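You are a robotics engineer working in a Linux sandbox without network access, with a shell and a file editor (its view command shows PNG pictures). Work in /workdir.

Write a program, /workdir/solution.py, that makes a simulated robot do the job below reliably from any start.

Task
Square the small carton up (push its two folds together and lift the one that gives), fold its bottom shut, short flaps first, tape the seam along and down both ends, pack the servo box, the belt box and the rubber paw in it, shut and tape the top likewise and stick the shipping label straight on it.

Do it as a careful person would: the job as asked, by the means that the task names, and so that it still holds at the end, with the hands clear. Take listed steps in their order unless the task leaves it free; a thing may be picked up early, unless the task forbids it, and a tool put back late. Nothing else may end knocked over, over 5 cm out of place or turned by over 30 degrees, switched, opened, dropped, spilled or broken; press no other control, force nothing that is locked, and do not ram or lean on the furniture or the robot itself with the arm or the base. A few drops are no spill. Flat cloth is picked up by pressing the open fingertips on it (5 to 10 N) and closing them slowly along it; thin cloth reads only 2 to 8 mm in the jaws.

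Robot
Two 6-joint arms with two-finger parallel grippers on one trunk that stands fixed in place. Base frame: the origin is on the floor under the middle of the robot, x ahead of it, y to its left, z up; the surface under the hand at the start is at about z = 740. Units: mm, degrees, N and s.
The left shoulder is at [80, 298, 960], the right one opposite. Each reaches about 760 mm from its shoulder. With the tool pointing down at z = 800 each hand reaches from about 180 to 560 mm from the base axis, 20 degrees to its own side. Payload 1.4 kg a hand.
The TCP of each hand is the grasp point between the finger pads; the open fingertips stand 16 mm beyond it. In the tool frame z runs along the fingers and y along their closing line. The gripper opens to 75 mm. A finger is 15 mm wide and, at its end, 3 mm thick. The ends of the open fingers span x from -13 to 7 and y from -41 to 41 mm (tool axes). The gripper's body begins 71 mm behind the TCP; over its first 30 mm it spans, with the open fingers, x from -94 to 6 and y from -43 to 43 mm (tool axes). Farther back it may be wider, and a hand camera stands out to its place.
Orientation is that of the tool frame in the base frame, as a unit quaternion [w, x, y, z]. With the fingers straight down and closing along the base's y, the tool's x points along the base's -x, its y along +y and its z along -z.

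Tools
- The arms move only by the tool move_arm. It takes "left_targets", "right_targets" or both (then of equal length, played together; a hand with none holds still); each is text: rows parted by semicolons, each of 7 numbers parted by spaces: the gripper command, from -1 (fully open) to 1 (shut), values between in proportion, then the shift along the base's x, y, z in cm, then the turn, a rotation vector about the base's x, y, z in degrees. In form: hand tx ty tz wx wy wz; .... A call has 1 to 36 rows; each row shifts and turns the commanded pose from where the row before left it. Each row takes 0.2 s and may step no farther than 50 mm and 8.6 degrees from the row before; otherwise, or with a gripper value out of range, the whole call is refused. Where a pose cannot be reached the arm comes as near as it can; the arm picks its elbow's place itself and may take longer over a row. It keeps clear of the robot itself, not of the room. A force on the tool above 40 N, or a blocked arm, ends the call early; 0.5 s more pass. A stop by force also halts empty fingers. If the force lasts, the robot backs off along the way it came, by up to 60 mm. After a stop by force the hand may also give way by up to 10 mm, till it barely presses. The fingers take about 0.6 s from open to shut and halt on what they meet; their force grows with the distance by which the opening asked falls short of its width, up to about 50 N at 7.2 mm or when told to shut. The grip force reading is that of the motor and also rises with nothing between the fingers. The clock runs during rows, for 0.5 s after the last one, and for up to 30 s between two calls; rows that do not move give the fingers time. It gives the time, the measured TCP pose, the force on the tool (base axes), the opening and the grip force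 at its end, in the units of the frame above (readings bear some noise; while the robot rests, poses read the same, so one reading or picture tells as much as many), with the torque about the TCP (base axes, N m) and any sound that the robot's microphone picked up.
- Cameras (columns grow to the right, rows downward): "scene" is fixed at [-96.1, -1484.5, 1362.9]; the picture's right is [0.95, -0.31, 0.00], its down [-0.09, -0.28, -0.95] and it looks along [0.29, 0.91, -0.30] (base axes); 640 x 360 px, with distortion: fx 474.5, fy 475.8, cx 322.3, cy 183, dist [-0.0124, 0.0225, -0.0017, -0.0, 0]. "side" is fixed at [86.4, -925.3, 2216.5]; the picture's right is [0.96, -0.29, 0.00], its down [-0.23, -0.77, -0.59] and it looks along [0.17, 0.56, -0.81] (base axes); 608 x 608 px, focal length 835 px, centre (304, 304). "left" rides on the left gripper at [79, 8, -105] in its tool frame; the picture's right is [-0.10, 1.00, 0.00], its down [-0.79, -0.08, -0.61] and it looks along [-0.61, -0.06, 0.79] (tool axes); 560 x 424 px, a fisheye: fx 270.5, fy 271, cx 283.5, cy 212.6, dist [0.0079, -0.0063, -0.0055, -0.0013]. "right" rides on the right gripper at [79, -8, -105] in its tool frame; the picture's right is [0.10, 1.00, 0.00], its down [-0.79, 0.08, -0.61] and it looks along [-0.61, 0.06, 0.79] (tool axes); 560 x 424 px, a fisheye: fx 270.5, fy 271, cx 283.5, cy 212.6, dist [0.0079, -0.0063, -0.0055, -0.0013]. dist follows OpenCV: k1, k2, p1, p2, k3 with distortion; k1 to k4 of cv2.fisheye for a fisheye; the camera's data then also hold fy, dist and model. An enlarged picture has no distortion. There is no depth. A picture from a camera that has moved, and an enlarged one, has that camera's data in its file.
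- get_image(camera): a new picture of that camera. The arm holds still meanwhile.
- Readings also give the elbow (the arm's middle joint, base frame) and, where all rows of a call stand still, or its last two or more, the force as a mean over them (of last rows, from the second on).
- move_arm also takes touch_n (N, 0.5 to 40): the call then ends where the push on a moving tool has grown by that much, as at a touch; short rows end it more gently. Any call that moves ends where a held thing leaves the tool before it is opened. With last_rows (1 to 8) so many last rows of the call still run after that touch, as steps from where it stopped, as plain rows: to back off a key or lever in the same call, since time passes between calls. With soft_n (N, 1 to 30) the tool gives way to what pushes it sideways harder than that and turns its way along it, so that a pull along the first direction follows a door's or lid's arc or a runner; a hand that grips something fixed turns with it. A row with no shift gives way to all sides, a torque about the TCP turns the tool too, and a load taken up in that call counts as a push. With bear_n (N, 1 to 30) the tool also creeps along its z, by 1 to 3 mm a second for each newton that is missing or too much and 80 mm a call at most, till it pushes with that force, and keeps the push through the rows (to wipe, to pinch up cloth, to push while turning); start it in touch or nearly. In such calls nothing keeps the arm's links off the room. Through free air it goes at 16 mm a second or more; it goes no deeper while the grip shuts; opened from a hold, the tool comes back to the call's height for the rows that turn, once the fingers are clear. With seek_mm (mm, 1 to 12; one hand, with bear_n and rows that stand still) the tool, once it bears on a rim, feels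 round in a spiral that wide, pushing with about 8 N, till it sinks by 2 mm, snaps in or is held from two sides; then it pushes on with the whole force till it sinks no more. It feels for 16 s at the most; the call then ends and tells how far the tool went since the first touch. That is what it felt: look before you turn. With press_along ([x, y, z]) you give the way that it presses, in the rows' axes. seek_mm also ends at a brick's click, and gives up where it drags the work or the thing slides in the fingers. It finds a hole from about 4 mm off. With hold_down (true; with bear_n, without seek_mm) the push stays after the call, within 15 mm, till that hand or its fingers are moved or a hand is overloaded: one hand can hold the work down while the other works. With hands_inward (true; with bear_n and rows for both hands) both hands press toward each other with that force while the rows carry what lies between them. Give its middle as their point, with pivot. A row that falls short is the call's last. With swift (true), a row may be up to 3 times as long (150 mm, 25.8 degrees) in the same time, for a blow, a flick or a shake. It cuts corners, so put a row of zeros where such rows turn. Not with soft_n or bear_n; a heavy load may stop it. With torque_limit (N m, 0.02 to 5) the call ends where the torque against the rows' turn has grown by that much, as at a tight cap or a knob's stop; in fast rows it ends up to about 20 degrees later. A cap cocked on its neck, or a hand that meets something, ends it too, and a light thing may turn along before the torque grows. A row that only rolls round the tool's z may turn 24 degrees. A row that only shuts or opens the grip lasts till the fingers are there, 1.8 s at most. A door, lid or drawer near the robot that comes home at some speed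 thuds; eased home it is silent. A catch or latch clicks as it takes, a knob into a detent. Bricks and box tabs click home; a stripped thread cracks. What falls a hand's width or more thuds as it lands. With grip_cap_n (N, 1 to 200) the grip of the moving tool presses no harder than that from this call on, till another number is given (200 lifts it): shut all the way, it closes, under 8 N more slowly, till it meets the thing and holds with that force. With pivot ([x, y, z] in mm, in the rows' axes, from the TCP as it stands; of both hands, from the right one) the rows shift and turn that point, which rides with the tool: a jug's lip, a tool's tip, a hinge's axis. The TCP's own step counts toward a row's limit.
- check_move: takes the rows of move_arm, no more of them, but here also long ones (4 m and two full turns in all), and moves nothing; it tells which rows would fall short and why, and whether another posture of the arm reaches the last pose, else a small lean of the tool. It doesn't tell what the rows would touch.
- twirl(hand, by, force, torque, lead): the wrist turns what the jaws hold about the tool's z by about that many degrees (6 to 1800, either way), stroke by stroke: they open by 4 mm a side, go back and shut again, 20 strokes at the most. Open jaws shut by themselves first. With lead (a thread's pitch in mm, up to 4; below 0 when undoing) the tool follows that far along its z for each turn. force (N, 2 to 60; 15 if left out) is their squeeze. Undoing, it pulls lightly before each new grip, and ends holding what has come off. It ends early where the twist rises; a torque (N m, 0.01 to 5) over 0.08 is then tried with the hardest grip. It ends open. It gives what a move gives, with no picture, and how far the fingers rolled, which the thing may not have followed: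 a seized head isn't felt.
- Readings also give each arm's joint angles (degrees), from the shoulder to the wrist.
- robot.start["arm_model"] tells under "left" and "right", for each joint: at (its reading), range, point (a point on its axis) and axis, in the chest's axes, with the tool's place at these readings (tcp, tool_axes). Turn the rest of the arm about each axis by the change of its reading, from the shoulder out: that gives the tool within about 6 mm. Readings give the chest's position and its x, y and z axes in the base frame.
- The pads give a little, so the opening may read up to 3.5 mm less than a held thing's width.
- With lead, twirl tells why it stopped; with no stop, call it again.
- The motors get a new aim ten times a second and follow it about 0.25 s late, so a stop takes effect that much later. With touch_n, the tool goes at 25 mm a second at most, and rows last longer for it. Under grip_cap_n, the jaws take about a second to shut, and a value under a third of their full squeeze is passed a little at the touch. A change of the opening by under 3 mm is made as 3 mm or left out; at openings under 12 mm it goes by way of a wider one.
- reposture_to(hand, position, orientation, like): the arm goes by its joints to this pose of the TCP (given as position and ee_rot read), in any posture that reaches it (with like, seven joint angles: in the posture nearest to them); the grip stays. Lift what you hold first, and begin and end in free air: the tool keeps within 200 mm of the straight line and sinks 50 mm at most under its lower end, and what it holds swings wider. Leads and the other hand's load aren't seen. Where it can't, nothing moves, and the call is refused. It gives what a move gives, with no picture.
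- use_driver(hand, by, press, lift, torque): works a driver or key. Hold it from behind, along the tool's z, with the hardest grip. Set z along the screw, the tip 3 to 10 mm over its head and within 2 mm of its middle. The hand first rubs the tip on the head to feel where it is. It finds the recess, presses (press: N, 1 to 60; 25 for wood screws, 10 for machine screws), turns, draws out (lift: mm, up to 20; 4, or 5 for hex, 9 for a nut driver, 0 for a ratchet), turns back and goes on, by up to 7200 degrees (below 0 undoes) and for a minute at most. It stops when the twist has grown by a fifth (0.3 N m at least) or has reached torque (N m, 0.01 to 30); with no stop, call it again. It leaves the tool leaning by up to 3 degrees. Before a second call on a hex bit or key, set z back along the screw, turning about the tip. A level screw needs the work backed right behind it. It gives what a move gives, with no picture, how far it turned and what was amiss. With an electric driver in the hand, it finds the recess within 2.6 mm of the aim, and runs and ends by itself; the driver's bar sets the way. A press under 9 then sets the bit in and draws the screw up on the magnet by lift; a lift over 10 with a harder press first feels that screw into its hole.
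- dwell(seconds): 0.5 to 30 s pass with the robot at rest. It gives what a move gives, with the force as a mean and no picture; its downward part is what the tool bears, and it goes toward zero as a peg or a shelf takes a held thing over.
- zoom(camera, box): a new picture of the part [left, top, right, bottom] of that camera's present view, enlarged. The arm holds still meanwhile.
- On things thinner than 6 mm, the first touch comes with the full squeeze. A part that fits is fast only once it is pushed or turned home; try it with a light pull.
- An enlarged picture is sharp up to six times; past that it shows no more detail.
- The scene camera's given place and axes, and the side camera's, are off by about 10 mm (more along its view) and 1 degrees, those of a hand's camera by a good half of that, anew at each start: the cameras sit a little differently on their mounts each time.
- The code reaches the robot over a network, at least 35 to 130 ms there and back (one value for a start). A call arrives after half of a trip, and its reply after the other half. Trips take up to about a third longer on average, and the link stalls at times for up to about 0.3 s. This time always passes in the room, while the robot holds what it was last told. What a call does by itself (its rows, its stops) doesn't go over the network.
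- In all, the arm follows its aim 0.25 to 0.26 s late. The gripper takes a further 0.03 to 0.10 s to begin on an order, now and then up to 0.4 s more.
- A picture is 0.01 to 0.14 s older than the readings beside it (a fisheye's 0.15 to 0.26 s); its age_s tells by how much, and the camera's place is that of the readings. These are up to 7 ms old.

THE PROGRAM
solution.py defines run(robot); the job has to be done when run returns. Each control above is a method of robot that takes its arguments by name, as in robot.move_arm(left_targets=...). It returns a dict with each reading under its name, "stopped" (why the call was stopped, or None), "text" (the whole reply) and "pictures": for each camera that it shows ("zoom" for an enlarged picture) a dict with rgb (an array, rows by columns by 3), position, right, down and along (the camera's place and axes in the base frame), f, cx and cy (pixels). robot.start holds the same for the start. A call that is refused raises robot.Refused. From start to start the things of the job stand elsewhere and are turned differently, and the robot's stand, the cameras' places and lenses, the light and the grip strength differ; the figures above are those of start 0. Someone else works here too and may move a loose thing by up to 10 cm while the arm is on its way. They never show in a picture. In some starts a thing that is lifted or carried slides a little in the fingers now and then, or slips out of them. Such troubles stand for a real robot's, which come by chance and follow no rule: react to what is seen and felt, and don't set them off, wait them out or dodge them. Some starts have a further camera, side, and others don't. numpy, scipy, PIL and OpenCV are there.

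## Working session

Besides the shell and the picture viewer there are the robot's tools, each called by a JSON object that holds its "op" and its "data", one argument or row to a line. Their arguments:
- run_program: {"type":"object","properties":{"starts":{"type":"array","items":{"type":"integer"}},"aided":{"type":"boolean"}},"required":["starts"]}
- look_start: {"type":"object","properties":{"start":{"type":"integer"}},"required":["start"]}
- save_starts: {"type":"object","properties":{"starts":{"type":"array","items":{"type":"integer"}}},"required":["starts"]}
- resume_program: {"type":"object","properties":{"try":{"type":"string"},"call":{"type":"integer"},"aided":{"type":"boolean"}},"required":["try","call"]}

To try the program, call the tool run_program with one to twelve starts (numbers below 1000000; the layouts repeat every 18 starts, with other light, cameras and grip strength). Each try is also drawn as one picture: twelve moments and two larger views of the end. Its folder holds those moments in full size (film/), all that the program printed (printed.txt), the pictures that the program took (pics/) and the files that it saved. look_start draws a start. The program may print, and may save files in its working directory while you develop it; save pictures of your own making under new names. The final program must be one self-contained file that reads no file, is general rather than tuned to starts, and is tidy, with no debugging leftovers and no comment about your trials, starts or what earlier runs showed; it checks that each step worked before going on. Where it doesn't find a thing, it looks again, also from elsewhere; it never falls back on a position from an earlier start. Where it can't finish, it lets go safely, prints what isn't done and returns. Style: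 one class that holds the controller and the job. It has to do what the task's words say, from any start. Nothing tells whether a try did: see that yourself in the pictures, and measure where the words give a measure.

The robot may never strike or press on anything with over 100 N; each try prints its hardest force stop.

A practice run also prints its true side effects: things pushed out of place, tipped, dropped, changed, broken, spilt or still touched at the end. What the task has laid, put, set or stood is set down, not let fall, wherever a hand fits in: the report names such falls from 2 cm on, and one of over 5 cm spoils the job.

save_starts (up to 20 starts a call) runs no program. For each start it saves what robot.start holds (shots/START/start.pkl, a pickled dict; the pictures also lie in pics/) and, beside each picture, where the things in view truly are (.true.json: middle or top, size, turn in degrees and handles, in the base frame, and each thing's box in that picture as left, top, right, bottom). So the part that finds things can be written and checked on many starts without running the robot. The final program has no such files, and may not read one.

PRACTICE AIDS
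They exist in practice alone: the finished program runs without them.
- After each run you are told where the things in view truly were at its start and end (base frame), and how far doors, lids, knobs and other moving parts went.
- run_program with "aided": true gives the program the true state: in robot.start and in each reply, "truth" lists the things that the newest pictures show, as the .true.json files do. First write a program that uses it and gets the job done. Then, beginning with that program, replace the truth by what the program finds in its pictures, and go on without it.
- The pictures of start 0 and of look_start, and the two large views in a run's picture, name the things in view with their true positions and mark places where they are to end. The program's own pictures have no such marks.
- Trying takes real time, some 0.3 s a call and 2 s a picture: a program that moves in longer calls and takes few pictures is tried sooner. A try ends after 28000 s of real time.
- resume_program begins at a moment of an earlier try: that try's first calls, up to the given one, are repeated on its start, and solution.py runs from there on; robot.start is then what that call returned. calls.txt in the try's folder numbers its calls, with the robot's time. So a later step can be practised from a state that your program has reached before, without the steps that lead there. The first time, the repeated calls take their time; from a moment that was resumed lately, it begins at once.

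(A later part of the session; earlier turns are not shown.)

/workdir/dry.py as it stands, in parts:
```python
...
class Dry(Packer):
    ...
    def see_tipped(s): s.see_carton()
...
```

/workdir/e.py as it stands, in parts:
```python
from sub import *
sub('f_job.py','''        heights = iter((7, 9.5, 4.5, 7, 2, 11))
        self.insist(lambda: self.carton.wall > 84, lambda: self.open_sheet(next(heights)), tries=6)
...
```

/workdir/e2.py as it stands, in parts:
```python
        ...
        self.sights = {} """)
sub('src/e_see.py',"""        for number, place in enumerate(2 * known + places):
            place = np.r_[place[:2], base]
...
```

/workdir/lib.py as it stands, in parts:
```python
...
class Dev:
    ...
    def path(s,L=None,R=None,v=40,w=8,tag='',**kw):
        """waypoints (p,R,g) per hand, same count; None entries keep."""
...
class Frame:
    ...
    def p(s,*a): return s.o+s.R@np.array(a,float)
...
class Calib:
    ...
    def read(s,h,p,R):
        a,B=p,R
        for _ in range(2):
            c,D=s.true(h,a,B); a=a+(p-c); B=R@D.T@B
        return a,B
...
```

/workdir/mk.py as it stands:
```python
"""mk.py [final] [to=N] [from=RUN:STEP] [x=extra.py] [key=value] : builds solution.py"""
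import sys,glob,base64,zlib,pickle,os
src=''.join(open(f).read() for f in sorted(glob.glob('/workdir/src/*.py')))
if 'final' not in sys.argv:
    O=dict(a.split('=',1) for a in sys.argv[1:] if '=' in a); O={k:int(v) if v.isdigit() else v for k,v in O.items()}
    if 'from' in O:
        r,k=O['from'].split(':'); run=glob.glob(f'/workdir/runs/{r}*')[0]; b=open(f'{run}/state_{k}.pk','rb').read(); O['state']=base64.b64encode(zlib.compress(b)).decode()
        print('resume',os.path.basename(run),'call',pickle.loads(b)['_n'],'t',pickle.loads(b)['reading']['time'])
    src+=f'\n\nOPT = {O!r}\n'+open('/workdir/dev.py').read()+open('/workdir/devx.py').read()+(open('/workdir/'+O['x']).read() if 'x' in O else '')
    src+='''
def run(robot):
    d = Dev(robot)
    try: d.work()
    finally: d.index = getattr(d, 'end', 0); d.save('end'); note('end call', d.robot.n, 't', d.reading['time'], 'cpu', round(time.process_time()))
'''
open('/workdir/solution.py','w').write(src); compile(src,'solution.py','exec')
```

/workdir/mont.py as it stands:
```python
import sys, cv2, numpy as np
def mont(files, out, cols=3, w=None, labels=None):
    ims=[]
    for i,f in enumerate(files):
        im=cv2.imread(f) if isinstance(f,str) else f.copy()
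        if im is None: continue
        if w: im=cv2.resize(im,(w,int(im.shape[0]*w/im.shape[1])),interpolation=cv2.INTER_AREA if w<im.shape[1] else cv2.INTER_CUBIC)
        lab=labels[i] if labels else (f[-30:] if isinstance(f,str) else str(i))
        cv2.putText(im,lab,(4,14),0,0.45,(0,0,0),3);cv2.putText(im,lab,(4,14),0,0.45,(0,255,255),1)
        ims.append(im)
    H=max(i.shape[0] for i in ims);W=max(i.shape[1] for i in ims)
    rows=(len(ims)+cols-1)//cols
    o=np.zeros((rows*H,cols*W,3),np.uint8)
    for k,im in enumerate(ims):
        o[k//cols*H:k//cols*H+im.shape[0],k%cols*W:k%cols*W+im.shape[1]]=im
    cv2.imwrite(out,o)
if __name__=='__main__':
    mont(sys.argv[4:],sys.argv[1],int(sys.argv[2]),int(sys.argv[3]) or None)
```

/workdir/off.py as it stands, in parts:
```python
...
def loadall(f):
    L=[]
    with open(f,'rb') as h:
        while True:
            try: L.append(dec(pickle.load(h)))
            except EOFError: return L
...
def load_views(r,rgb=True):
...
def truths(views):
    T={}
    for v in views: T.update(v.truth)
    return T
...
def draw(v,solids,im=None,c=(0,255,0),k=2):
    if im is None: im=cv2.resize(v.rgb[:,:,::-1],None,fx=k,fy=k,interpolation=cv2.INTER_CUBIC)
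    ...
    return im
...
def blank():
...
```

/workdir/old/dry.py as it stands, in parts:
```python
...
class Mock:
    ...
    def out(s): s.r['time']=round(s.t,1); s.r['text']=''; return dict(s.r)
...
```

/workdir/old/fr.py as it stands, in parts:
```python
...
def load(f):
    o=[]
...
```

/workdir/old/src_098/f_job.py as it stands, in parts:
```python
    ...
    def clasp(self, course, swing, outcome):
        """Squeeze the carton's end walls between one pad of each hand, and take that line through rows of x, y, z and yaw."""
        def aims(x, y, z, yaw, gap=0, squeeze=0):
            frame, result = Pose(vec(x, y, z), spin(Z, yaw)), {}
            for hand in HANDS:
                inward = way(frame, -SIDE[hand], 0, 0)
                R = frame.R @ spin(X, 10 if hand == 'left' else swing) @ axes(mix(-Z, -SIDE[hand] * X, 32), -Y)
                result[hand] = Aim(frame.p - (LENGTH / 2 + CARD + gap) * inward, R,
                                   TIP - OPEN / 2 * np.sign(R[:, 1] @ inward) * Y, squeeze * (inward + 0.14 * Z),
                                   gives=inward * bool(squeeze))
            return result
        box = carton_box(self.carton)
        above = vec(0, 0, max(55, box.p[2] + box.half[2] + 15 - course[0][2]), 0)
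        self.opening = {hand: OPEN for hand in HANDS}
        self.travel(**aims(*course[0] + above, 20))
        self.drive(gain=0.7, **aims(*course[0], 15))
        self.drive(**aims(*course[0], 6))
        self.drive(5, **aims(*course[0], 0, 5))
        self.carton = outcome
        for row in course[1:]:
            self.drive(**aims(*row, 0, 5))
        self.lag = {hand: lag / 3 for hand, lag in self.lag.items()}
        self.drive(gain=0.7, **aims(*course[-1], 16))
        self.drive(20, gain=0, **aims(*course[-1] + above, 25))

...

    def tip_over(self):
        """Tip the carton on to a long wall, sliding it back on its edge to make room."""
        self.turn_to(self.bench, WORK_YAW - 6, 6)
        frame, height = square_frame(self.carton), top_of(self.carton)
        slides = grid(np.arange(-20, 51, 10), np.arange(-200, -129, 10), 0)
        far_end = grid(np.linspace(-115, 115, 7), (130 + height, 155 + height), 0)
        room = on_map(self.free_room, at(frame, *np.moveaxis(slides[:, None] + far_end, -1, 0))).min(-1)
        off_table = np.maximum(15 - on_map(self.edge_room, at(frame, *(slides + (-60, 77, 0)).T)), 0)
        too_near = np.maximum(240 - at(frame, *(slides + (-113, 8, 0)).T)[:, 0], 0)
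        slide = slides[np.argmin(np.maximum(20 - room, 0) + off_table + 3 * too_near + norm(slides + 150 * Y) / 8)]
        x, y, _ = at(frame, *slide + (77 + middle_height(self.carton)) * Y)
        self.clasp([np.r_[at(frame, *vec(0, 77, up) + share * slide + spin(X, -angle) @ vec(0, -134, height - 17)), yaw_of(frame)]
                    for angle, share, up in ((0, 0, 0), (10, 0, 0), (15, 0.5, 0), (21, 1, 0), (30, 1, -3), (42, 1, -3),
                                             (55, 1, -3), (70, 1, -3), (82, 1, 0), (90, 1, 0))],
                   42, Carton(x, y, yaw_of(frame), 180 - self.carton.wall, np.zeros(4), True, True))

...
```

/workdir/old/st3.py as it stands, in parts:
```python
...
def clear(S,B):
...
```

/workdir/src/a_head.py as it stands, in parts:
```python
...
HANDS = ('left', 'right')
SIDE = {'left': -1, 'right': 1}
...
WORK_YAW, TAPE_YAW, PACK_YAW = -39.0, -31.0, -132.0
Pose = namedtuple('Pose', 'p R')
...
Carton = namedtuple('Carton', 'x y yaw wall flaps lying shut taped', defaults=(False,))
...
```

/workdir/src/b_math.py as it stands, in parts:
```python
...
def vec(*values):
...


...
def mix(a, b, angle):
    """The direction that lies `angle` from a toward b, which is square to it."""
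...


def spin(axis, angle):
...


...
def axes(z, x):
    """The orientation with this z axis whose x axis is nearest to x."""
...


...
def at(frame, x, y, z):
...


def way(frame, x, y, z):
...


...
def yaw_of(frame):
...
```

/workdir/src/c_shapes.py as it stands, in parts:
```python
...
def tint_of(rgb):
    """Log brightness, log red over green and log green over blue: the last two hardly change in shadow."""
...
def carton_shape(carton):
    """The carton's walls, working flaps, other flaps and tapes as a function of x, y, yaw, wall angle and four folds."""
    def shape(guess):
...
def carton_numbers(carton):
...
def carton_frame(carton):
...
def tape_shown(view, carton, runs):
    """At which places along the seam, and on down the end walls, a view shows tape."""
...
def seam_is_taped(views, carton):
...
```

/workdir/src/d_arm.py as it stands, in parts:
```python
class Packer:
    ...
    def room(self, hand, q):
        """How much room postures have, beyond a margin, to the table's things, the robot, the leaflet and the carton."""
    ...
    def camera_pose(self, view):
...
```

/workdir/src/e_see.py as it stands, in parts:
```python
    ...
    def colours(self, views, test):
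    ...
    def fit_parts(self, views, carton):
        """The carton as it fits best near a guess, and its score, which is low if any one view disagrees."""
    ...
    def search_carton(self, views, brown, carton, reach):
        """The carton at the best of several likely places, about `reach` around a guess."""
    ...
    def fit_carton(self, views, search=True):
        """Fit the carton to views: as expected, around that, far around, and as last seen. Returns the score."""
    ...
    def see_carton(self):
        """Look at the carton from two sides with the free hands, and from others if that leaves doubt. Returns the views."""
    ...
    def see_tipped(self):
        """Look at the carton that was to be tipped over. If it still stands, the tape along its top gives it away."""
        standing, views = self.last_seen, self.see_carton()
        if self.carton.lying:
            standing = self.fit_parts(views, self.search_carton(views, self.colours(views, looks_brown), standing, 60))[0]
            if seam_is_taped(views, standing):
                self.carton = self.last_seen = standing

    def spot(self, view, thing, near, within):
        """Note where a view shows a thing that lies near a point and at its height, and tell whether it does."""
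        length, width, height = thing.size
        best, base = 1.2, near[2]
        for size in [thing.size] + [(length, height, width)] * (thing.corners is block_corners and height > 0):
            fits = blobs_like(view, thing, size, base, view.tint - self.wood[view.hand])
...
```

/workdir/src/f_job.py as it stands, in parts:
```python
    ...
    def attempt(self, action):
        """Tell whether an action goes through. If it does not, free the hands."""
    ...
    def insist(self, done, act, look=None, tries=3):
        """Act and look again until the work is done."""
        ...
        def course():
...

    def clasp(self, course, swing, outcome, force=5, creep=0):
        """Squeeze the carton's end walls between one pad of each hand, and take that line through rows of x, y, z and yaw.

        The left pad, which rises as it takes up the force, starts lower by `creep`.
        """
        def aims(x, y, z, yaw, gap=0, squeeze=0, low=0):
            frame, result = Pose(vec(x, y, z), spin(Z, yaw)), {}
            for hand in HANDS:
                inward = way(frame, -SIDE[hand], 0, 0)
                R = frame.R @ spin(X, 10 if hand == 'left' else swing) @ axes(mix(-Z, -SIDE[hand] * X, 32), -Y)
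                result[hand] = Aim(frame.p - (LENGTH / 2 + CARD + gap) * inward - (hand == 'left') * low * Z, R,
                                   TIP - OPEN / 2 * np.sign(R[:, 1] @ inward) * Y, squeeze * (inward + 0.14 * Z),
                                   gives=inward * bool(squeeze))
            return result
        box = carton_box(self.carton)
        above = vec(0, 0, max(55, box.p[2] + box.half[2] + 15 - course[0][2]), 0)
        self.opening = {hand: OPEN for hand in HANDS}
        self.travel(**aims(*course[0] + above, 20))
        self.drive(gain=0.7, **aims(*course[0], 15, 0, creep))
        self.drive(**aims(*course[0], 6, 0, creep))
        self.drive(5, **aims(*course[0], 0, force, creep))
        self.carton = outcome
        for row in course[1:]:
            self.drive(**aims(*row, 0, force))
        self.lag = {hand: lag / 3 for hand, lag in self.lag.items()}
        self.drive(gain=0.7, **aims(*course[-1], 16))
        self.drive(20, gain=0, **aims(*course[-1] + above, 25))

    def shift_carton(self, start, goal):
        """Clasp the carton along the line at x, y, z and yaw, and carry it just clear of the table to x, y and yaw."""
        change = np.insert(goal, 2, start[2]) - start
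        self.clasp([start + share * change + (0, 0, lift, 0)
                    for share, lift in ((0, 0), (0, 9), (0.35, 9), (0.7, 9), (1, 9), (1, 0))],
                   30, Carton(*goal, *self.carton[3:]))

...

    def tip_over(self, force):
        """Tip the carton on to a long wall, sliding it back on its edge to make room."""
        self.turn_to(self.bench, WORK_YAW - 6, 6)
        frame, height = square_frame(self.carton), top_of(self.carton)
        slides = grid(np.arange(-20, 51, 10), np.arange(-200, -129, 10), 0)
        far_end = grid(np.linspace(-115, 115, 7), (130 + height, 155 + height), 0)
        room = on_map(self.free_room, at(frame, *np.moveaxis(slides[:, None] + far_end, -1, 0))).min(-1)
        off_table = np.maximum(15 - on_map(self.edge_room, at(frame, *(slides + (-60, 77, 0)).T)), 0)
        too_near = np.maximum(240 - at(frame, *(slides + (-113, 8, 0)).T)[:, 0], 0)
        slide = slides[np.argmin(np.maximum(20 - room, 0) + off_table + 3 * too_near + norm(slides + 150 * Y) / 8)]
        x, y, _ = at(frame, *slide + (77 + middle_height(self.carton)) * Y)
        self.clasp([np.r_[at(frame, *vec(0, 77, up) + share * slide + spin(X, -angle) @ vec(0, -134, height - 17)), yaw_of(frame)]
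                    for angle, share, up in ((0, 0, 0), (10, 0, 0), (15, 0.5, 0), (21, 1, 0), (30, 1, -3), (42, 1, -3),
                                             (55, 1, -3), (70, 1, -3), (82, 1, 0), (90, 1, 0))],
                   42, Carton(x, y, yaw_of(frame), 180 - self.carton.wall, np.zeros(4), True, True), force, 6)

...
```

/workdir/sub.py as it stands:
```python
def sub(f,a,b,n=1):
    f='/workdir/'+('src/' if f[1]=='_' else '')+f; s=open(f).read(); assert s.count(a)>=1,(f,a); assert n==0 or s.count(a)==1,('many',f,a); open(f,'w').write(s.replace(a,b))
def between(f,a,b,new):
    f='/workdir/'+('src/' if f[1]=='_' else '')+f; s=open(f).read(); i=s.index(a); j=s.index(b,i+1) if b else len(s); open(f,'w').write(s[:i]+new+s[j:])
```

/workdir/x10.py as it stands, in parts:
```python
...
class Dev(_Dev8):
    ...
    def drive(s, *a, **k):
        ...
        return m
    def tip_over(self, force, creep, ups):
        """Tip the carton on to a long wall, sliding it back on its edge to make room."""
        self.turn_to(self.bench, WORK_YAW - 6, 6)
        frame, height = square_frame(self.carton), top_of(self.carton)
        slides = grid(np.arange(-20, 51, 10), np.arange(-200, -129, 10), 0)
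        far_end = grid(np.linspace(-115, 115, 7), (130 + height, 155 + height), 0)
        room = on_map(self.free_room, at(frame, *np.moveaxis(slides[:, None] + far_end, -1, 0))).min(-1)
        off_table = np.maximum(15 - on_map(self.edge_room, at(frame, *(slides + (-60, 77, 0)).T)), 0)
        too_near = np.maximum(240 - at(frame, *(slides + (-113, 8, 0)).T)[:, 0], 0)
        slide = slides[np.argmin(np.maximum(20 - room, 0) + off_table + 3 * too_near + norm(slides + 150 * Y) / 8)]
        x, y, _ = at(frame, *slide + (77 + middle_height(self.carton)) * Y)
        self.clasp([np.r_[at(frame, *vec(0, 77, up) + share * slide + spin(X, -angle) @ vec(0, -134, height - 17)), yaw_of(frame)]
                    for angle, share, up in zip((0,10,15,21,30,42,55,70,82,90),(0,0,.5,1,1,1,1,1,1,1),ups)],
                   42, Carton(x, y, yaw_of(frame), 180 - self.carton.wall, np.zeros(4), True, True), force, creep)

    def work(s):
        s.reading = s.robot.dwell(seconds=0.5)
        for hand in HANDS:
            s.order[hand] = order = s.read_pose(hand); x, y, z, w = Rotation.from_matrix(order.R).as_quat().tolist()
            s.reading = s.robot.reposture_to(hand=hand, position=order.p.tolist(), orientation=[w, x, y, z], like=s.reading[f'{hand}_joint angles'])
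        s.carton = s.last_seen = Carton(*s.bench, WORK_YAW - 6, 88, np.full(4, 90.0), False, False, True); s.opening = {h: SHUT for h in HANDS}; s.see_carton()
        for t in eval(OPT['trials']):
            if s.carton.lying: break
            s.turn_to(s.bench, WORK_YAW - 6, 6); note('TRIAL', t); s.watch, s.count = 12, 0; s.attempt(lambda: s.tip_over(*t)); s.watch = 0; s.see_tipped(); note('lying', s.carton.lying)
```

```bash
cd /workdir && cat > p1.py <<'E'
from sub import *
sub('f_job.py','''    def clasp(self, course, swing, outcome, force=5, creep=0):
        """Squeeze the carton's end walls between one pad of each hand, and take that line through rows of x, y, z and yaw.

        The left pad, which rises as it takes up the force, starts lower by `creep`.
        """
        def aims(x, y, z, yaw, gap=0, squeeze=0, low=0):
            frame, result = Pose(vec(x, y, z), spin(Z, yaw)), {}
            for hand in HANDS:
                inward = way(frame, -SIDE[hand], 0, 0)
                R = frame.R @ spin(X, 10 if hand == 'left' else swing) @ axes(mix(-Z, -SIDE[hand] * X, 32), -Y)
''','''    def clasp(self, course, swing, outcome, creep=0):
        """Squeeze the carton's end walls between one pad of each hand, and take that line through a course.

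        Its rows are x, y, z, yaw and the left pad's turn about the line. That pad, which rises as it takes up the force,
        starts lower by `creep`.
        """
        def aims(x, y, z, yaw, twist, gap=0, squeeze=0, low=0):
            frame, result = Pose(vec(x, y, z), spin(Z, yaw)), {}
            for hand in HANDS:
                inward = way(frame, -SIDE[hand], 0, 0)
                R = frame.R @ spin(X, 10 - twist if hand == 'left' else swing) @ axes(mix(-Z, -SIDE[hand] * X, 32), -Y)
''')
sub('f_job.py',"box.p[2] + box.half[2] + 15 - course[0][2]), 0)","box.p[2] + box.half[2] + 15 - course[0][2]), 0, 0)")
sub('f_job.py',"self.drive(5, **aims(*course[0], 0, force, creep))","self.drive(5, **aims(*course[0], 0, 5, creep))")
sub('f_job.py',"self.drive(**aims(*row, 0, force))","self.drive(**aims(*row, 0, 5))")
sub('f_job.py',"self.clasp([start + share * change + (0, 0, lift, 0)\n","self.clasp([np.r_[start + share * change + (0, 0, lift, 0), 0]\n")
sub('f_job.py','''    def tip_over(self, force):
        """Tip the carton on to a long wall, sliding it back on its edge to make room."""
''','''    def tip_over(self):
        """Tip the carton on to a long wall, sliding it back on its edge to make room.

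        Over the top of the arc the left pad turns ahead of the carton, so that the pads' friction cannot hold it upright.
        """
''')
sub('f_job.py','''        self.clasp([np.r_[at(frame, *vec(0, 77, up) + share * slide + spin(X, -angle) @ vec(0, -134, height - 17)), yaw_of(frame)]
                    for angle, share, up in ((0, 0, 0), (10, 0, 0), (15, 0.5, 0), (21, 1, 0), (30, 1, -3), (42, 1, -3),
                                             (55, 1, -3), (70, 1, -3), (82, 1, 0), (90, 1, 0))],
                   42, Carton(x, y, yaw_of(frame), 180 - self.carton.wall, np.zeros(4), True, True), force, 6)

    def lay_down(self):
        """Tip the carton over, with a firmer clasp each time that it has slipped out."""
        forces = iter((5, 6, 7))
        self.insist(lambda: self.carton.lying, lambda: self.tip_over(next(forces)), self.see_tipped)
''','''        self.clasp([np.r_[at(frame, *vec(0, 77, up) + share * slide + spin(X, -angle) @ vec(0, -134, height - 17)),
                          yaw_of(frame), twist]
                    for angle, share, up, twist in ((0, 0, 0, 0), (10, 0, 0, 0), (15, 0.5, 0, 0), (21, 1, 0, 0), (30, 1, 3, 14),
                                                    (42, 1, 5, 29), (55, 1, 4, 40), (70, 1, 0, 40), (82, 1, 0, 40),
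                                                    (90, 1, 0, 40))],
                   42, Carton(x, y, yaw_of(frame), 180 - self.carton.wall, np.zeros(4), True, True), 6)

    def lay_down(self):
        self.insist(lambda: self.carton.lying, self.tip_over, self.see_tipped, 4)
''')
E
python3 p1.py && python3 - <<'E'
s=open('/workdir/x10.py').read()
a=s.index('    def tip_over'); b=s.index('    def work')
s=s[:a]+s[b:]
s=s.replace("s.attempt(lambda: s.tip_over(*t))","s.attempt(s.tip_over)")
open('/workdir/x11.py','w').write(s)
E
python3 dry.py 425 -70 && python3 mk.py from=105_start156:end x=x11.py "trials=[1]"
```

```text
1 lay the tape gun ready 9 calls 22 s 2 pics 
2 lay the flat carton out 8 calls 28 s 2 pics 
3 square the carton up 18 calls 45 s 3 pics 
4 stand it on its top 22 calls 51 s 4 pics rlean -4
5 turn the carton to shut its bottom 8 calls 21 s 2 pics rlean -4
6 fold the short flaps of the bottom 62 calls 131 s 6 pics rlean -14
7 fold the long flaps of the bottom 33 calls 66 s 4 pics 
8 tape the bottom 69 calls 145 s 8 pics 
9 tip the carton over 33 calls 66 s 4 pics rlean -6
10 stand it on its bottom 8 calls 23 s 2 pics 
11 turn it for packing 8 calls 16 s 2 pics 
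12 pack the servo box, the belt box and the rubber paw 56 calls 135 s 16 pics llean -6
13 turn the carton to shut its top 8 calls 18 s 2 pics 
14 fold the short flaps of the top 61 calls 130 s 6 pics rlean -4
15 fold the long flaps of the top 32 calls 63 s 4 pics 
16 tape the top 69 calls 146 s 8 pics 
17 stick the label on 46 calls 122 s 6 pics arms 3
18 put the tape gun back 9 calls 24 s 2 pics 
[425. -70.] 4:rlean -4 | 5:rlean -4 | 6:rlean -14 | 9:rlean -6 | 12:llean -6 | 14:rlean -4 | 17:arms 3
resume 105_start156 call 46 t 134.5
```

{"op": "resume_program", "data": {
  "try": "104_start156",
  "call": 378,
  "aided": true
}}

```text
start 156: the program ran to its end; ended at 869 s after 48 calls; force stops 0; side effects: none; picture: runs/109_start156/film.png
truly, at the start (base frame, mm): servo box middle [426.0, 325.0, 764.0], turned -92.0 degrees; small carton inside top [462.0, -74.0, 818.0], turned -90.0 degrees; belt box middle [503.0, 267.0, 761.0], turned -97.0 degrees; rubber paw middle [419.0, 222.0, 764.0], turned 85.0 degrees; shipping label middle [645.0, 190.0, 815.0], turned -92.0 degrees; order board middle [459.0, 270.0, 744.0], turned -95.0 degrees; small carton left bottom flap middle [422.0, -39.0, 748.0], turned to 0.0 degrees (shut 90.0, open 0.0); small carton front bottom flap middle [418.0, -74.0, 742.0], turned to 0.0 degrees (shut 90.0, open 0.0); small carton back bottom flap middle [417.0, -224.0, 751.0], turned to 0.0 degrees (shut 90.0, open 0.0); small carton left wall middle [504.0, -39.0, 748.0], turned to 2.0 degrees (shut 90.0, open 0.0); small carton right bottom flap middle [421.0, -259.0, 744.0], turned to -0.0 degrees (shut 90.0, open 0.0); small carton back wall middle [504.0, -224.0, 751.0], turned to 178.0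 degrees (shut 90.0, open 0.0); small carton left top flap middle [587.0, -39.0, 748.0], turned to 0.0 degrees (shut 90.0, open 0.0); label feeder middle [671.0, 189.0, 777.0], turned -92.0 degrees; small carton right wall middle [504.0, -259.0, 744.0], turned to 2.0 degrees (shut 90.0, open 0.0); small carton front top flap middle [590.0, -74.0, 742.0], turned to 0.0 degrees (shut 90.0, open 0.0)
truly, at the end (base frame, mm): small carton middle [471.0, -33.0, 895.0], turned -46.0 degrees; servo box middle [426.0, 325.0, 764.0], turned -92.0 degrees; belt box middle [503.0, 267.0, 761.0], turned -97.0 degrees; rubber paw middle [419.0, 222.0, 764.0], turned 85.0 degrees; shipping label middle [645.0, 190.0, 815.0], turned -92.0 degrees; small carton front top flap middle [409.0, -93.0, 895.0], turned to 1.1 degrees (shut 90.0, open 0.0); small carton left wall middle [396.0, 45.0, 818.0], turned to 87.4 degrees (shut 90.0, open 0.0); small carton left bottom flap middle [450.0, 46.0, 820.0], turned to 97.5 degrees (shut 90.0, open 0.0); small carton left top flap middle [336.0, -12.0, 818.0], turned to 0.0 degrees (shut 90.0, open 0.0); small carton front bottom flap middle [506.0, 1.0, 857.0], turned to 90.4 degrees (shut 90.0, open 0.0); small carton right top flap middle [493.0, -173.0, 819.0], turned to -0.0 degrees (shut 90.0, open 0.0); small carton back bottom flap middle [510.0, -4.0, 780.0], turned to 90.3 degrees (shut 90.0, open 0.0); small carton right bottom flap middle [554.0, -59.0, 817.0], turned to 95.3 degrees (shut 90.0, open 0.0); small carton right wall middle [552.0, -115.0, 818.0], turned to 87.4 degrees (shut 90.0, open 0.0); small carton back wall middle [476.0, -37.0, 742.0], turned to 92.6 degrees (shut 90.0, open 0.0); small carton back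 top flap middle [414.0, -97.0, 743.0], turned to 1.3 degrees (shut 90.0, open 0.0)
truly, parts that move: small carton left bottom flap turns from 90 (shut) to 0 (open) degrees: 0 at the start, 0 to 98.8 on the way, 97.5 at the end; small carton front bottom flap turns from 90 (shut) to 0 (open) degrees: 0 at the start, 0 to 90.5 on the way, 90.4 at the end; small carton back bottom flap turns from 90 (shut) to 0 (open) degrees: 0 at the start, 0 to 90.4 on the way, 90.3 at the end; small carton left wall turns from 90 (shut) to 0 (open) degrees: 2 at the start, 2 to 87.4 on the way, 87.4 at the end; small carton right bottom flap turns from 90 (shut) to 0 (open) degrees: -0 at the start, -0 to 96.4 on the way, 95.3 at the end; small carton back wall turns from 90 (shut) to 0 (open) degrees: 178 at the start, 92.6 to 178 on the way, 92.6 at the end; small carton left top flap turns from 90 (shut) to 0 (open) degrees: 0 at the start, 0 to 0 on the way, 0 at the end; small carton right wall turns from 90 (shut) to 0 (open) degrees: 2 at the start, 2 to 87.4 on the way, 87.4 at the end
```

```bash
cd /workdir && cat runs/109_start156/notes.txt; grep clasp runs/109_start156/moves.txt | cut -c1-260
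```

```text
53   carton 0.26 guess 425 -70 -45 88 90 90 90 90 fit 421 -70 -46 90 90 90 90 90 true 433 -73 -44 87 99 96 90 90 z 864 2.0s
TRIAL 1
61   stage 3 foot [0, 5] mid z 866.5 tip 1 roll 1.3 pads -124 -59 32 | 101 -69 27 |
64   stage 4 foot [-1, 17] mid z 881.0 tip 9 roll 4.6 pads -124 -60 32 | 101 -70 27 |
67   stage 5 foot [5, 0] mid z 882.0 tip 15 roll -1.5 pads -124 -60 31 | 103 -70 28 |
70   stage 6 foot [5, -1] mid z 886.0 tip 21 roll -1.5 pads -124 -59 30 | 103 -70 28 |
73   stage 7 foot [0, 2] mid z 887.0 tip 33 roll 0.5 pads -123 -60 31 | 102 -70 28 |
76   stage 8 foot [8, 2] mid z 887.0 tip 46 roll -1.5 pads -124 -61 30 | 101 -71 27 |
79   stage 9 foot [4, 1] mid z 875.5 tip 57 roll -0.8 pads -124 -61 29 | 101 -71 27 |
82   stage 10 foot [0, -2] mid z 853.0 tip 71 roll -0.5 pads -124 -61 28 | 100 -71 27 |
85   stage 11 foot [8, -2] mid z 828.5 tip 86 roll -2.8 pads -125 -60 25 | 99 -72 26 |
88   stage 12 foot [2, 2] mid z 819.0 tip 91 roll 0.0 pads -124 -60 24 | 99 -69 26 |
94   carton 0.30 guess 458 -35 -46 90 0 0 0 0 fit 463 -32 -45 92 -0 -2 -3 4 true 473 -35 -46 93 0 -0 1 1 z 895 1.7s
lying True
end call 94 t 869.0 cpu 8
```

```bash
cd /workdir && cat > p2.py <<'E'
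from sub import *
sub('f_job.py',"def clasp(self, course, swing, outcome, creep=0):","def clasp(self, course, swing, outcome, force=5, creep=0):")
sub('f_job.py',"self.drive(5, **aims(*course[0], 0, 5, creep))","self.drive(5, **aims(*course[0], 0, force, creep))")
sub('f_job.py',"self.drive(**aims(*row, 0, 5))","self.drive(**aims(*row, 0, force))")
sub('f_job.py',"def tip_over(self):","def tip_over(self, force):")
sub('f_job.py',"np.zeros(4), True, True), 6)","np.zeros(4), True, True), force, 6)")
sub('f_job.py','''        self.insist(lambda: self.carton.lying, self.tip_over, self.see_tipped, 4)
''','''        """Tip the carton over, with a firmer clasp each time that it has slipped out."""
        forces = iter((5, 6, 7))
        self.insist(lambda: self.carton.lying, lambda: self.tip_over(next(forces)), self.see_tipped)
''')
E
python3 p2.py; sed -i 's/s.attempt(s.tip_over)/s.attempt(lambda: s.tip_over(t))/' x11.py; grep -n "def square_frame" -A8 src/c_shapes.py; grep -n "def carton_frame" -A8 src/c_shapes.py; grep -n "def seam_is_taped" -A12 src/*.py; grep -n "def tape_shown" -A22 src/*.py; grep -l "see_tipped\|seam_is_taped" t*.py; sed -n 20,60p off.py; ls runs/104_start156/pics | sed -n 1,200p | tail -30
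```

```text
253:def square_frame(carton):
254-    """The frame on the table that best fits a standing carton whose corners are not quite square."""
255-    return on_table(carton.x, carton.y, carton.yaw + (carton.wall - 90) / 2)
256-
257-
258-def top_of(carton):
259-    """How high the shut end of the standing carton is above the table."""
260-    return middle_height(carton) + HINGES[-1] + CARD
261-
236:def carton_frame(carton):
237-    return on_table(carton.x, carton.y, carton.yaw)
238-
239-
240-def carton_box(carton):
241-    frame, solids = carton_frame(carton), carton_shape(carton)(carton_numbers(carton))
242-    corners = local(frame, solids.centres[:, None] + grid(*[(-1, 1)] * 3) @ solids.halves.transpose(0, 2, 1)).reshape(-1, 3)
243-    return Box(at(frame, *(corners.min(0) + corners.max(0)) / 2), frame.R, np.ptp(corners, axis=0) / 2)
244-
src/c_shapes.py:274:def seam_is_taped(views, carton):
src/c_shapes.py-275-    return np.max([tape_shown(view, carton, np.linspace(-100, 100, 9)) for view in views], 0).sum() >= 7
src/c_shapes.py-276-
src/c_shapes.py-277-
src/c_shapes.py-278-def block_corners(length, width, height):
src/c_shapes.py-279-    return grid((-length / 2, length / 2), (-width / 2, width / 2), (0, height))
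src/c_shapes.py-280-
src/c_shapes.py-281-
src/c_shapes.py-282-DOME = np.vstack([radius * heading(np.arange(0, 360, 20)) + z * Z for radius, z in ((21, 2), (22, 11), (17, 24), (8, 31))])
src/c_shapes.py-283-SERVO = Thing('servo box', rosiness, np.geomspace(0.08, 0.9, 12), (62, 44, 32), block_corners)
src/c_shapes.py-284-BELT = Thing('belt box', blueness, np.arange(0.1, 0.9, 0.08), (90, 40, 26), block_corners)
src/c_shapes.py-285-PAW = Thing('rubber paw', blackness, np.arange(-5, -2.6, 0.12), (44, 44, 33), lambda *size: DOME)
src/c_shapes.py-286-LABEL = Thing('label', whiteness, np.arange(4.2, 5.6, 0.08), (114, 76, 0), block_corners)
src/c_shapes.py:263:def tape_shown(view, carton, runs):
src/c_shapes.py-264-    """At which places along the seam, and on down the end walls, a view shows tape."""
src/c_shapes.py-265-    frame, end, run = square_frame(carton), LENGTH / 2 + CARD, runs[:, None]
src/c_shapes.py-266-    points = at(frame, np.clip(run, -end, end), vec(-42, -8, 8, 42), top_of(carton) - np.maximum(np.abs(run) - end, 0))
src/c_shapes.py-267-    normals = np.where(np.abs(run) > end, np.sign(run) * frame.R[:, 0], Z)
src/c_shapes.py-268-    uv = project(view, points)
src/c_shapes.py-269-    warm = np.ma.array(warmth(sample(view.tint, uv)), mask=sample(view.clear, uv) < 255)
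src/c_shapes.py-270-    stands_out = (warm[:, 1:3].mean(-1) - warm[:, ::3].mean(-1)).filled(0) > 0.12
src/c_shapes.py-271-    return stands_out & (dot(unit(view.p - points[:, 1]), normals) > 0.2)
src/c_shapes.py-272-
src/c_shapes.py-273-
src/c_shapes.py-274-def seam_is_taped(views, carton):
src/c_shapes.py-275-    return np.max([tape_shown(view, carton, np.linspace(-100, 100, 9)) for view in views], 0).sum() >= 7
src/c_shapes.py-276-
src/c_shapes.py-277-
src/c_shapes.py-278-def block_corners(length, width, height):
src/c_shapes.py-279-    return grid((-length / 2, length / 2), (-width / 2, width / 2), (0, height))
src/c_shapes.py-280-
src/c_shapes.py-281-
src/c_shapes.py-282-DOME = np.vstack([radius * heading(np.arange(0, 360, 20)) + z * Z for radius, z in ((21, 2), (22, 11), (17, 24), (8, 31))])
src/c_shapes.py-283-SERVO = Thing('servo box', rosiness, np.geomspace(0.08, 0.9, 12), (62, 44, 32), block_corners)
src/c_shapes.py-284-BELT = Thing('belt box', blueness, np.arange(0.1, 0.9, 0.08), (90, 40, 26), block_corners)
src/c_shapes.py-285-PAW = Thing('rubber paw', blackness, np.arange(-5, -2.6, 0.12), (44, 44, 33), lambda *size: DOME)
        if v.n in cal: v.p,v.R=cal[v.n]
        out.append(v)
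    return out
_P={}
def PICS(d):
    if d not in _P: _P[d]=sorted((f for f in os.listdir(d+'/pics') if f.endswith(('left.png','right.png')) and not f.startswith('000')),key=lambda f:int(f.split('_')[0]))
    return _P[d]
def truths(views):
    T={}
    for v in views: T.update(v.truth)
    return T
def masked(v):
    im=v.rgb[:,:,::-1].copy(); cv2.drawContours(im,cv2.findContours(v.clear,cv2.RETR_LIST,cv2.CHAIN_APPROX_SIMPLE)[0],-1,(255,0,255),1); return im
def draw(v,solids,im=None,c=(0,255,0),k=2):
    if im is None: im=cv2.resize(v.rgb[:,:,::-1],None,fx=k,fy=k,interpolation=cv2.INTER_CUBIC)
    parts,places,_=outline(solids); P=spots(solids,parts,places); P=P[unhidden(solids,P,v.p)]
    for u in project(v,P): cv2.circle(im,tuple(np.round((u+0.5)*k-0.5).astype(int).tolist()),1,c,-1)
    return im
def crop(v,im,solids,k=2,m=40):
    u=project(v,solids.centres)*k; c=(u.min(0)+u.max(0))/2; w=np.ptp(u,axis=0).max()/2+m*k
    return cv2.getRectSubPix(im,(int(2*w),int(2*w)),(float(c[0]),float(c[1])))
def blank():
    P=Packer.__new__(Packer); P.random=np.random.default_rng(0); P.wood={}; P.last_seen=None; return P
602_left.json
602_left.png
603_right.json
603_right.png
608_right.json
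608_right.png
611_left.json
611_left.png
612_right.json
612_right.png
624_left.json
624_left.png
625_right.json
625_right.png
637_left.json
637_left.png
638_right.json
638_right.png
654_left.json
654_left.png
655_right.json
655_right.png
669_left.json
669_left.png
670_right.json
670_right.png
686_left.json
686_left.png
687_right.json
687_right.png
```

```bash
cd /workdir && cat runs/104_start156/pics/534_left.json; echo; cat dev.py | head -90; cat runs/104_start156/printed.txt; ls runs/104_start156/pics | grep png | tr '\n' ' ' | cut -c900-
```

```text
{"position": [369.1, 173.1, 1198.9], "right": [-0.9649, 0.0843, -0.2488], "down": [0.1338, 0.9729, -0.1888], "along": [0.2261, -0.2155, -0.95], "f": 270.5, "cx": 283.5, "cy": 212.6, "fy": 271.0, "dist": [0.0079, -0.0063, -0.0055, -0.0013], "model": "fisheye", "age_s": 0.203}


# ======================= development wrapper (never part of the final program) =======================
import base64, pickle, time, traceback, zlib
np.set_printoptions(precision=1, suppress=True, linewidth=200)
def enc(o):
    if isinstance(o, tuple) and hasattr(o, '_fields'): return {'__nt': type(o).__name__, 'v': [enc(x) for x in o]}
    if isinstance(o, SimpleNamespace): return {'__ns': enc(vars(o))}
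    if isinstance(o, dict): return {k: enc(v) for k, v in o.items()}
    if isinstance(o, (list, tuple)): return type(o)(enc(x) for x in o)
    return o
def dec(o):
    if isinstance(o, dict):
        if '__nt' in o: return globals()[o['__nt']](*[dec(x) for x in o['v']])
        if '__ns' in o: return SimpleNamespace(**dec(o['__ns']))
        return {k: dec(v) for k, v in o.items()}
    if isinstance(o, (list, tuple)): return type(o)(dec(x) for x in o)
    return o
def dump(name, o):
    with open(name, 'ab') as f: pickle.dump(enc(o), f)
class Proxy:
    def __init__(s, robot): s.r = robot; s.start = robot.start; s.Refused = robot.Refused; s.n = 0; s.truth = {}; s.fresh = []; s.up(robot.start); s.tag = ''
    def up(s, r):
        if r.get('truth') is not None:
            s.fresh = r['truth']
            for t in r['truth']: s.truth[t['name'].replace('small carton ', '')] = t
    def __getattr__(s, name):
        def call(**k):
            r = getattr(s.r, name)(**k); s.n += 1; s.up(r); s.last = r
            dump('calls.pk', dict(n=s.n, name=name, tag=s.tag, args=k, reply={a: b for a, b in r.items() if a not in ('pictures', 'truth')}))
            return r
        return call
def note(*a):
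    with open('notes.txt', 'a') as f: print(*a, file=f)
class Base(Packer):
    def __init__(s, robot):
        robot = Proxy(robot)
        if 'right_position' not in robot.start: robot.start = robot.r.dwell(seconds=0.5); extra = 1
        else: extra = 0
        super().__init__(robot); s.index = 0
        if OPT.get('state'):
            st = dec(pickle.loads(zlib.decompress(base64.b64decode(OPT['state'])))); robot.n = st.pop('_n') + extra; robot.truth = st.pop('_truth'); s.__dict__.update(st); s.held = {}; vars(s).pop('put_back', 0)
    def save(s, name):
        st = {k: v for k, v in vars(s).items() if k not in ('robot', 'views', 'points', 'held', 'to_pack')}; st['reading'] = {k: v for k, v in s.reading.items() if k not in ('pictures', 'truth')}
        st['_n'] = s.robot.n; st['_truth'] = s.robot.truth; dump(f'state_{name}.pk', st)
    def picture(s, hand, **k):
        v = super().picture(hand, **k)
        dump('views.pk', dict(n=s.robot.n, tag=s.robot.tag, view={k: x for k, x in vars(v).items() if k not in ('rgb', 'tint', 'edges')} | {'clear': cv2.imencode('.png', v.clear)[1]}, truth=s.robot.fresh, carton=s.carton)); v.n = s.robot.n
        return v
    def shot(s, name, target=None, w=100, cam='scene'):
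        """a debugging picture from a fixed camera"""
        if OPT.get('dry'): return
        if 'fixed' not in vars(s): s.fixed = {}
        if cam not in s.fixed: s.fixed[cam] = {k: v for k, v in s.robot.get_image(camera=cam)['pictures'][cam].items() if k != 'rgb'}
        c = s.fixed[cam]; d = (vec(420, -70, 850) if target is None else target) - c['position']; W, H = (640, 360) if cam == 'scene' else (608, 608)
        u = vec(d @ c['right'], d @ c['down']) / (d @ c['along']) * c['f'] + (c['cx'], c['cy']); w = min(W / 2, w * c['f'] / (d @ c['along']) * 3.3); b = np.r_[u - (w, w * H / W), u + (w, w * H / W)]
        b[[0, 2]] += max(0, -b[0]) - max(0, b[2] - W); b[[1, 3]] += max(0, -b[1]) - max(0, b[3] - H)
        cv2.imwrite(f'{s.robot.n:03d}_{name}.jpg', s.robot.zoom(camera=cam, box=[int(x) for x in np.clip(b, 0, [W, H, W, H])])['pictures']['zoom']['rgb'][:, :, ::-1]); note(s.robot.n, name, s.true_line())
    def true_line(s):
        T = s.robot.truth; g = lambda k: round(T[k]['now']) if k in T else '?'; c = T.get('small carton', {})
        return f"wall {g('left wall')} " + ' '.join(e[0] + ' ' + ' '.join(str(g(f'{w} {e} flap')) for w in ('left', 'right', 'front', 'back')) for e in ('bottom', 'top')) + f" {c.get('centre')} {c.get('yaw')} {c.get('tilt')}"
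    def steps(s):
        def wrapped(i, name, step):
            def go():
                s.robot.tag = name; s.index = i; s.save(str(i)); note(f'== {i} {name} call {s.robot.n} t {s.reading["time"]} cpu {time.process_time():.0f}')
                try: return step()
                except BaseException: note(traceback.format_exc()); raise
            return go
        L = [(n, wrapped(i, n, f)) for i, (n, f) in enumerate(super().steps())]
        s.end = min(len(L), OPT.get('to', 99) + 1)
        return L[s.index:s.end]
Trouble: 5 tries did not do it.
Trouble: 5 tries did not do it.
Not done: stand it on its bottom; turn it for packing; pack the servo box, the belt box and the rubber paw; turn the carton to shut its top; fold the short flaps of the top; fold the long flaps of the top; tape the top; stick the label on; put the tape gun back.
ight.png 487_left.png 488_right.png 491_left.png 492_right.png 508_left.png 509_right.png 530_left.png 531_right.png 534_left.png 535_right.png 548_left.png 549_right.png 561_left.png 562_right.png 575_left.png 576_right.png 589_left.png 590_right.png 602_left.png 603_right.png 608_right.png 611_left.png 612_right.png 624_left.png 625_right.png 637_left.png 638_right.png 654_left.png 655_right.png 669_left.png 670_right.png 686_left.png 687_right.png 
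```

```bash
cd /workdir && cat > p3.py <<'E'
from sub import *
sub('e_see.py','''        """Look at the carton that was to be tipped over. If it still stands, the tape along its top gives it away."""
        standing, views = self.last_seen, self.see_carton()
        if self.carton.lying:
            standing = self.fit_parts(views, self.search_carton(views, self.colours(views, looks_brown), standing, 60))[0]
            if seam_is_taped(views, standing):
                self.carton = self.last_seen = standing
''','''        """Look at the carton that was to be tipped over.

        If it still stands, where it was or pushed along, the tape on its top gives it away.
        """
        before, (x, y, _) = self.last_seen, at(carton_frame(self.carton), 0, 90, 0)
        views = self.see_carton()
        for guess in (before, before._replace(x=x, y=y)):
            if self.carton.lying:
                standing = self.fit_parts(views, self.search_carton(views, self.colours(views, looks_brown), guess, 60))[0]
                if seam_is_taped(views, standing):
                    self.carton = self.last_seen = standing
''')
E
python3 p3.py; cat > t71.py <<'E'
exec(open('/workdir/off.py').read())
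from multiprocessing import Pool
def state(d,name):
    st=loadall(f'{d}/state_{name}.pk')[0]; P=blank(); P.__dict__.update(st); return P
def one(d):
    try:
        P=state(d,'9'); V=[v for v in load_views(os.path.basename(d)) if v.tag.startswith('tip')]
    except Exception as e: return None
    V=[v for v in V if v.guess and v.guess.lying]
    if len(V)<2: return None
    views=V[-2:]; before=Carton(*P.bench,WORK_YAW-6,88,np.full(4,90.0),False,False,True)
    P.carton=views[0].guess; P.last_seen=before; x,y,_=at(carton_frame(P.carton),0,90,0); sc=P.fit_carton(views); out=[]
    for g in (before,before._replace(x=x,y=y)):
        st,s2=P.fit_parts(views,P.search_carton(views,P.colours(views,looks_brown),g,60))
        out.append((round(s2,2),int(np.max([tape_shown(view,st,np.linspace(-100,100,9)) for view in views],0).sum())))
    T=truths(views).get('small carton',{})
    return os.path.basename(d),P.carton.lying,round(sc,2),out,T.get('centre')
if __name__=='__main__':
    D=[d for d in sorted(glob.glob('/workdir/runs/0[6-9]*')) if os.path.exists(d+'/state_9.pk') and os.path.exists(d+'/state_10.pk')][-60:]
    with Pool(os.cpu_count()) as p:
        for r in p.imap(one,D):
            if r: print(*r,flush=True)
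E
nproc; timeout 500 python3 t71.py
```

```text
2
083_start65 True 0.32 [(np.float64(0.18), 1), (np.float64(0.18), 1)] [482.0, -49.0, 895.0]
083_start66 True 0.3 [(np.float64(0.17), 0), (np.float64(0.17), 0)] [474.0, -31.0, 895.0]
083_start69 True 0.32 [(np.float64(0.17), 0), (np.float64(0.17), 0)] [461.0, -31.0, 895.0]
083_start71 True 0.31 [(np.float64(0.19), 1), (np.float64(0.2), 0)] [462.0, -21.0, 895.0]
084_start72 True 0.33 [(np.float64(0.18), 0), (np.float64(0.18), 0)] [471.0, -34.0, 895.0]
085_start73 True 0.3 [(np.float64(0.15), 1), (np.float64(0.15), 1)] [463.0, -63.0, 895.0]
085_start74 True 0.32 [(np.float64(0.14), 0), (np.float64(0.13), 0)] [457.0, -97.0, 895.0]
085_start76 True 0.29 [(np.float64(0.18), 0), (np.float64(0.18), 0)] [470.0, -1.0, 895.0]
085_start77 True 0.33 [(np.float64(0.2), 0), (np.float64(0.2), 0)] [465.0, -22.0, 895.0]
085_start78 True 0.36 [(np.float64(0.19), 1), (np.float64(0.19), 1)] [462.0, -35.0, 895.0]
085_start80 True 0.32 [(np.float64(0.17), 0), (np.float64(0.17), 0)] [464.0, -34.0, 895.0]
085_start83 True 0.3 [(np.float64(0.16), 2), (np.float64(0.16), 2)] [484.0, -47.0, 895.0]
085_start85 True 0.33 [(np.float64(0.19), 1), (np.float64(0.19), 1)] [470.0, -6.0, 895.0]
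085_start86 True 0.3 [(np.float64(0.17), 0), (np.float64(0.17), 0)] [475.0, -72.0, 895.0]
085_start87 True 0.34 [(np.float64(0.18), 1), (np.float64(0.19), 1)] [462.0, -42.0, 895.0]
085_start88 True 0.33 [(np.float64(0.15), 0), (np.float64(0.15), 0)] [478.0, -100.0, 895.0]
085_start89 True 0.35 [(np.float64(0.12), 2), (np.float64(0.12), 2)] [467.0, -23.0, 895.0]
086_start100 True 0.33 [(np.float64(0.16), 0), (np.float64(0.14), 1)] [460.0, -36.0, 895.0]
086_start74 True 0.33 [(np.float64(0.17), 0), (np.float64(0.15), 1)] [456.0, -107.0, 895.0]
086_start80 True 0.3 [(np.float64(0.17), 0), (np.float64(0.17), 0)] [464.0, -34.0, 895.0]
086_start85 True 0.32 [(np.float64(0.15), 1), (np.float64(0.15), 1)] [466.0, -39.0, 895.0]
086_start86 True 0.3 [(np.float64(0.16), 0), (np.float64(0.16), 0)] [494.0, -66.0, 895.0]
086_start93 True 0.31 [(np.float64(0.17), 0), (np.float64(0.17), 0)] [466.0, -70.0, 895.0]
086_start97 True 0.3 [(np.float64(0.15), 0), (np.float64(0.15), 0)] [468.0, -39.0, 895.0]
086_start99 True 0.31 [(np.float64(0.15), 2), (np.float64(0.15), 2)] [465.0, -19.0, 895.0]
087_start101 True 0.34 [(np.float64(0.18), 1), (np.float64(0.17), 1)] [479.0, -60.0, 895.0]
087_start103 True 0.3 [(np.float64(0.17), 1), (np.float64(0.17), 1)] [471.0, -10.0, 895.0]
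087_start69 True 0.31 [(np.float64(0.17), 0), (np.float64(0.17), 0)] [463.0, -30.0, 895.0]
087_start85 True 0.32 [(np.float64(0.18), 0), (np.float64(0.18), 0)] [476.0, -12.0, 895.0]
087_start86 True 0.29 [(np.float64(0.15), 1), (np.float64(0.15), 1)] [495.0, -66.0, 895.0]
087_start87 True 0.33 [(np.float64(0.18), 2), (np.float64(0.18), 2)] [463.0, -57.0, 895.0]
087_start93 True 0.33 [(np.float64(0.18), 0), (np.float64(0.16), 0)] [478.0, -76.0, 895.0]
089_start102 True 0.23 [(np.float64(0.11), 0), (np.float64(0.11), 0)] [476.0, -30.0, 895.0]
089_start106 True 0.35 [(np.float64(0.17), 0), (np.float64(0.17), 0)] [474.0, -25.0, 895.0]
089_start107 True 0.29 [(np.float64(0.18), 2), (np.float64(0.18), 1)] [468.0, -21.0, 895.0]
089_start108 True 0.31 [(np.float64(0.16), 1), (np.float64(0.16), 1)] [493.0, -24.0, 895.0]
089_start109 True 0.34 [(np.float64(0.15), 1), (np.float64(0.15), 1)] [464.0, -64.0, 895.0]
089_start110 True 0.29 [(np.float64(0.17), 0), (np.float64(0.15), 0)] [459.0, -92.0, 895.0]
089_start112 True 0.3 [(np.float64(0.16), 0), (np.float64(0.16), 0)] [466.0, -10.0, 895.0]
089_start113 True 0.32 [(np.float64(0.16), 0), (np.float64(0.16), 0)] [468.0, -23.0, 895.0]
089_start114 True 0.31 [(np.float64(0.16), 0), (np.float64(0.16), 0)] [461.0, -38.0, 895.0]
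089_start115 True 0.31 [(np.float64(0.16), 0), (np.float64(0.16), 0)] [470.0, -38.0, 895.0]
093_start120 True 0.28 [(np.float64(0.15), 1), (np.float64(0.15), 1)] [470.0, -31.0, 895.0]
093_start121 True 0.3 [(np.float64(0.16), 1), (np.float64(0.16), 1)] [472.0, -8.0, 895.0]
097_start130 True 0.35 [(np.float64(0.2), 1), (np.float64(0.2), 1)] [462.0, -8.0, 895.0]
097_start131 True 0.27 [(np.float64(0.15), 0), (np.float64(0.15), 0)] [467.0, -28.0, 895.0]
097_start132 True 0.31 [(np.float64(0.16), 0), (np.float64(0.16), 0)] [462.0, -39.0, 895.0]
097_start133 True 0.34 [(np.float64(0.18), 1), (np.float64(0.17), 1)] [470.0, -38.0, 895.0]
097_start134 True 0.27 [(np.float64(0.16), 1), (np.float64(0.16), 1)] [467.0, -37.0, 895.0]
097_start135 True 0.35 [(np.float64(0.17), 1), (np.float64(0.17), 1)] [463.0, -26.0, 895.0]
097_start136 True 0.32 [(np.float64(0.17), 0), (np.float64(0.15), 1)] [462.0, -49.0, 895.0]
097_start137 True 0.33 [(np.float64(0.15), 0), (np.float64(0.15), 0)] [480.0, -50.0, 895.0]
097_start138 True 0.33 [(np.float64(0.17), 0), (np.float64(0.17), 0)] [473.0, -35.0, 895.0]
097_start139 True 0.26 [(np.float64(0.15), 1), (np.float64(0.15), 1)] [474.0, -15.0, 895.0]
098_start130 True 0.33 [(np.float64(0.18), 0), (np.float64(0.18), 0)] [465.0, -7.0, 895.0]
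098_start136 True 0.34 [(np.float64(0.14), 0), (np.float64(0.14), 0)] [457.0, -50.0, 895.0]
098_start140 True 0.29 [(np.float64(0.16), 0), (np.float64(0.17), 0)] [481.0, -68.0, 895.0]
098_start141 True 0.33 [(np.float64(0.15), 1), (np.float64(0.15), 1)] [462.0, -61.0, 895.0]
098_start142 True 0.31 [(np.float64(0.16), 0), (np.float64(0.16), 0)] [472.0, -31.0, 895.0]
098_start143 True 0.3 [(np.float64(0.15), 2), (np.float64(0.15), 2)] [467.0, -24.0, 895.0]
```

```bash
cd /workdir && cat > t72.py <<'E'
exec(open('/workdir/off.py').read())
st=loadall('runs/105_start156/state_end.pk')[0]
def view(P,f):
    hand='left' if 'left' in f else 'right'; j=json.load(open(f+'.json')); rgb=cv2.imread(f+'.png')[:,:,::-1].copy(); m=P.mount[hand]
    R=axes(vec(*j['along']),vec(*j['right']))@m.R.T; tool=Pose(vec(*j['position'])-R@m.p,R)
    v=SimpleNamespace(hand=hand,rgb=rgb,tint=tint_of(rgb),tool=tool,edges={},dist=j['dist'],focal=vec(j['f'],j['fy']),centre=vec(j['cx'],j['cy']))
    v.p,v.R=P.camera_pose(v); v.clear=cv2.circle(np.zeros(rgb.shape[:2],np.uint8),v.centre.astype(int),272,255,-1); v.clear[330:,200:370]=0; return v
ims=[]
for a,b in ((530,531),(534,535)):
    P=blank(); P.__dict__.update(st); V=[view(P,f'runs/104_start156/pics/{a}_left'),view(P,f'runs/104_start156/pics/{b}_right')]
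    P.last_seen=Carton(*P.bench,WORK_YAW-6,88,np.full(4,90.0),False,False,True); P.carton=Carton(458,-35,-46,90,np.zeros(4),True,True)
    def sc(P=P,V=V): print('score',P.fit_carton(V),P.carton); return V
    P.see_carton=sc; P.see_tipped(); print(a,P.carton)
    for v in V: ims.append(draw(v,carton_shape(P.carton)(carton_numbers(P.carton)),k=1))
cv2.imwrite('v/t72.png',np.vstack([np.hstack(ims[:2]),np.hstack(ims[2:])]))
E
python3 t72.py
```

```text
score 0.10944712644367549 Carton(x=458, y=-35, yaw=-46, wall=90, flaps=array([0., 0., 0., 0.]), lying=True, shut=True, taped=False)
530 Carton(x=np.float64(534.0995422197053), y=np.float64(39.73432871448429), yaw=np.float64(-43.47779303715162), wall=np.float64(87.708276314132), flaps=array([90., 90., 90., 90.]), lying=False, shut=False, taped=True)
score 0.23957494938329899 Carton(x=np.float64(537.628548627927), y=np.float64(40.4272291184102), yaw=np.float64(-43.42126089279361), wall=np.float64(87.34546474269001), flaps=array([90., 90., 90., 90.]), lying=False, shut=False, taped=True)
534 Carton(x=np.float64(537.628548627927), y=np.float64(40.4272291184102), yaw=np.float64(-43.42126089279361), wall=np.float64(87.34546474269001), flaps=array([90., 90., 90., 90.]), lying=False, shut=False, taped=True)
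```

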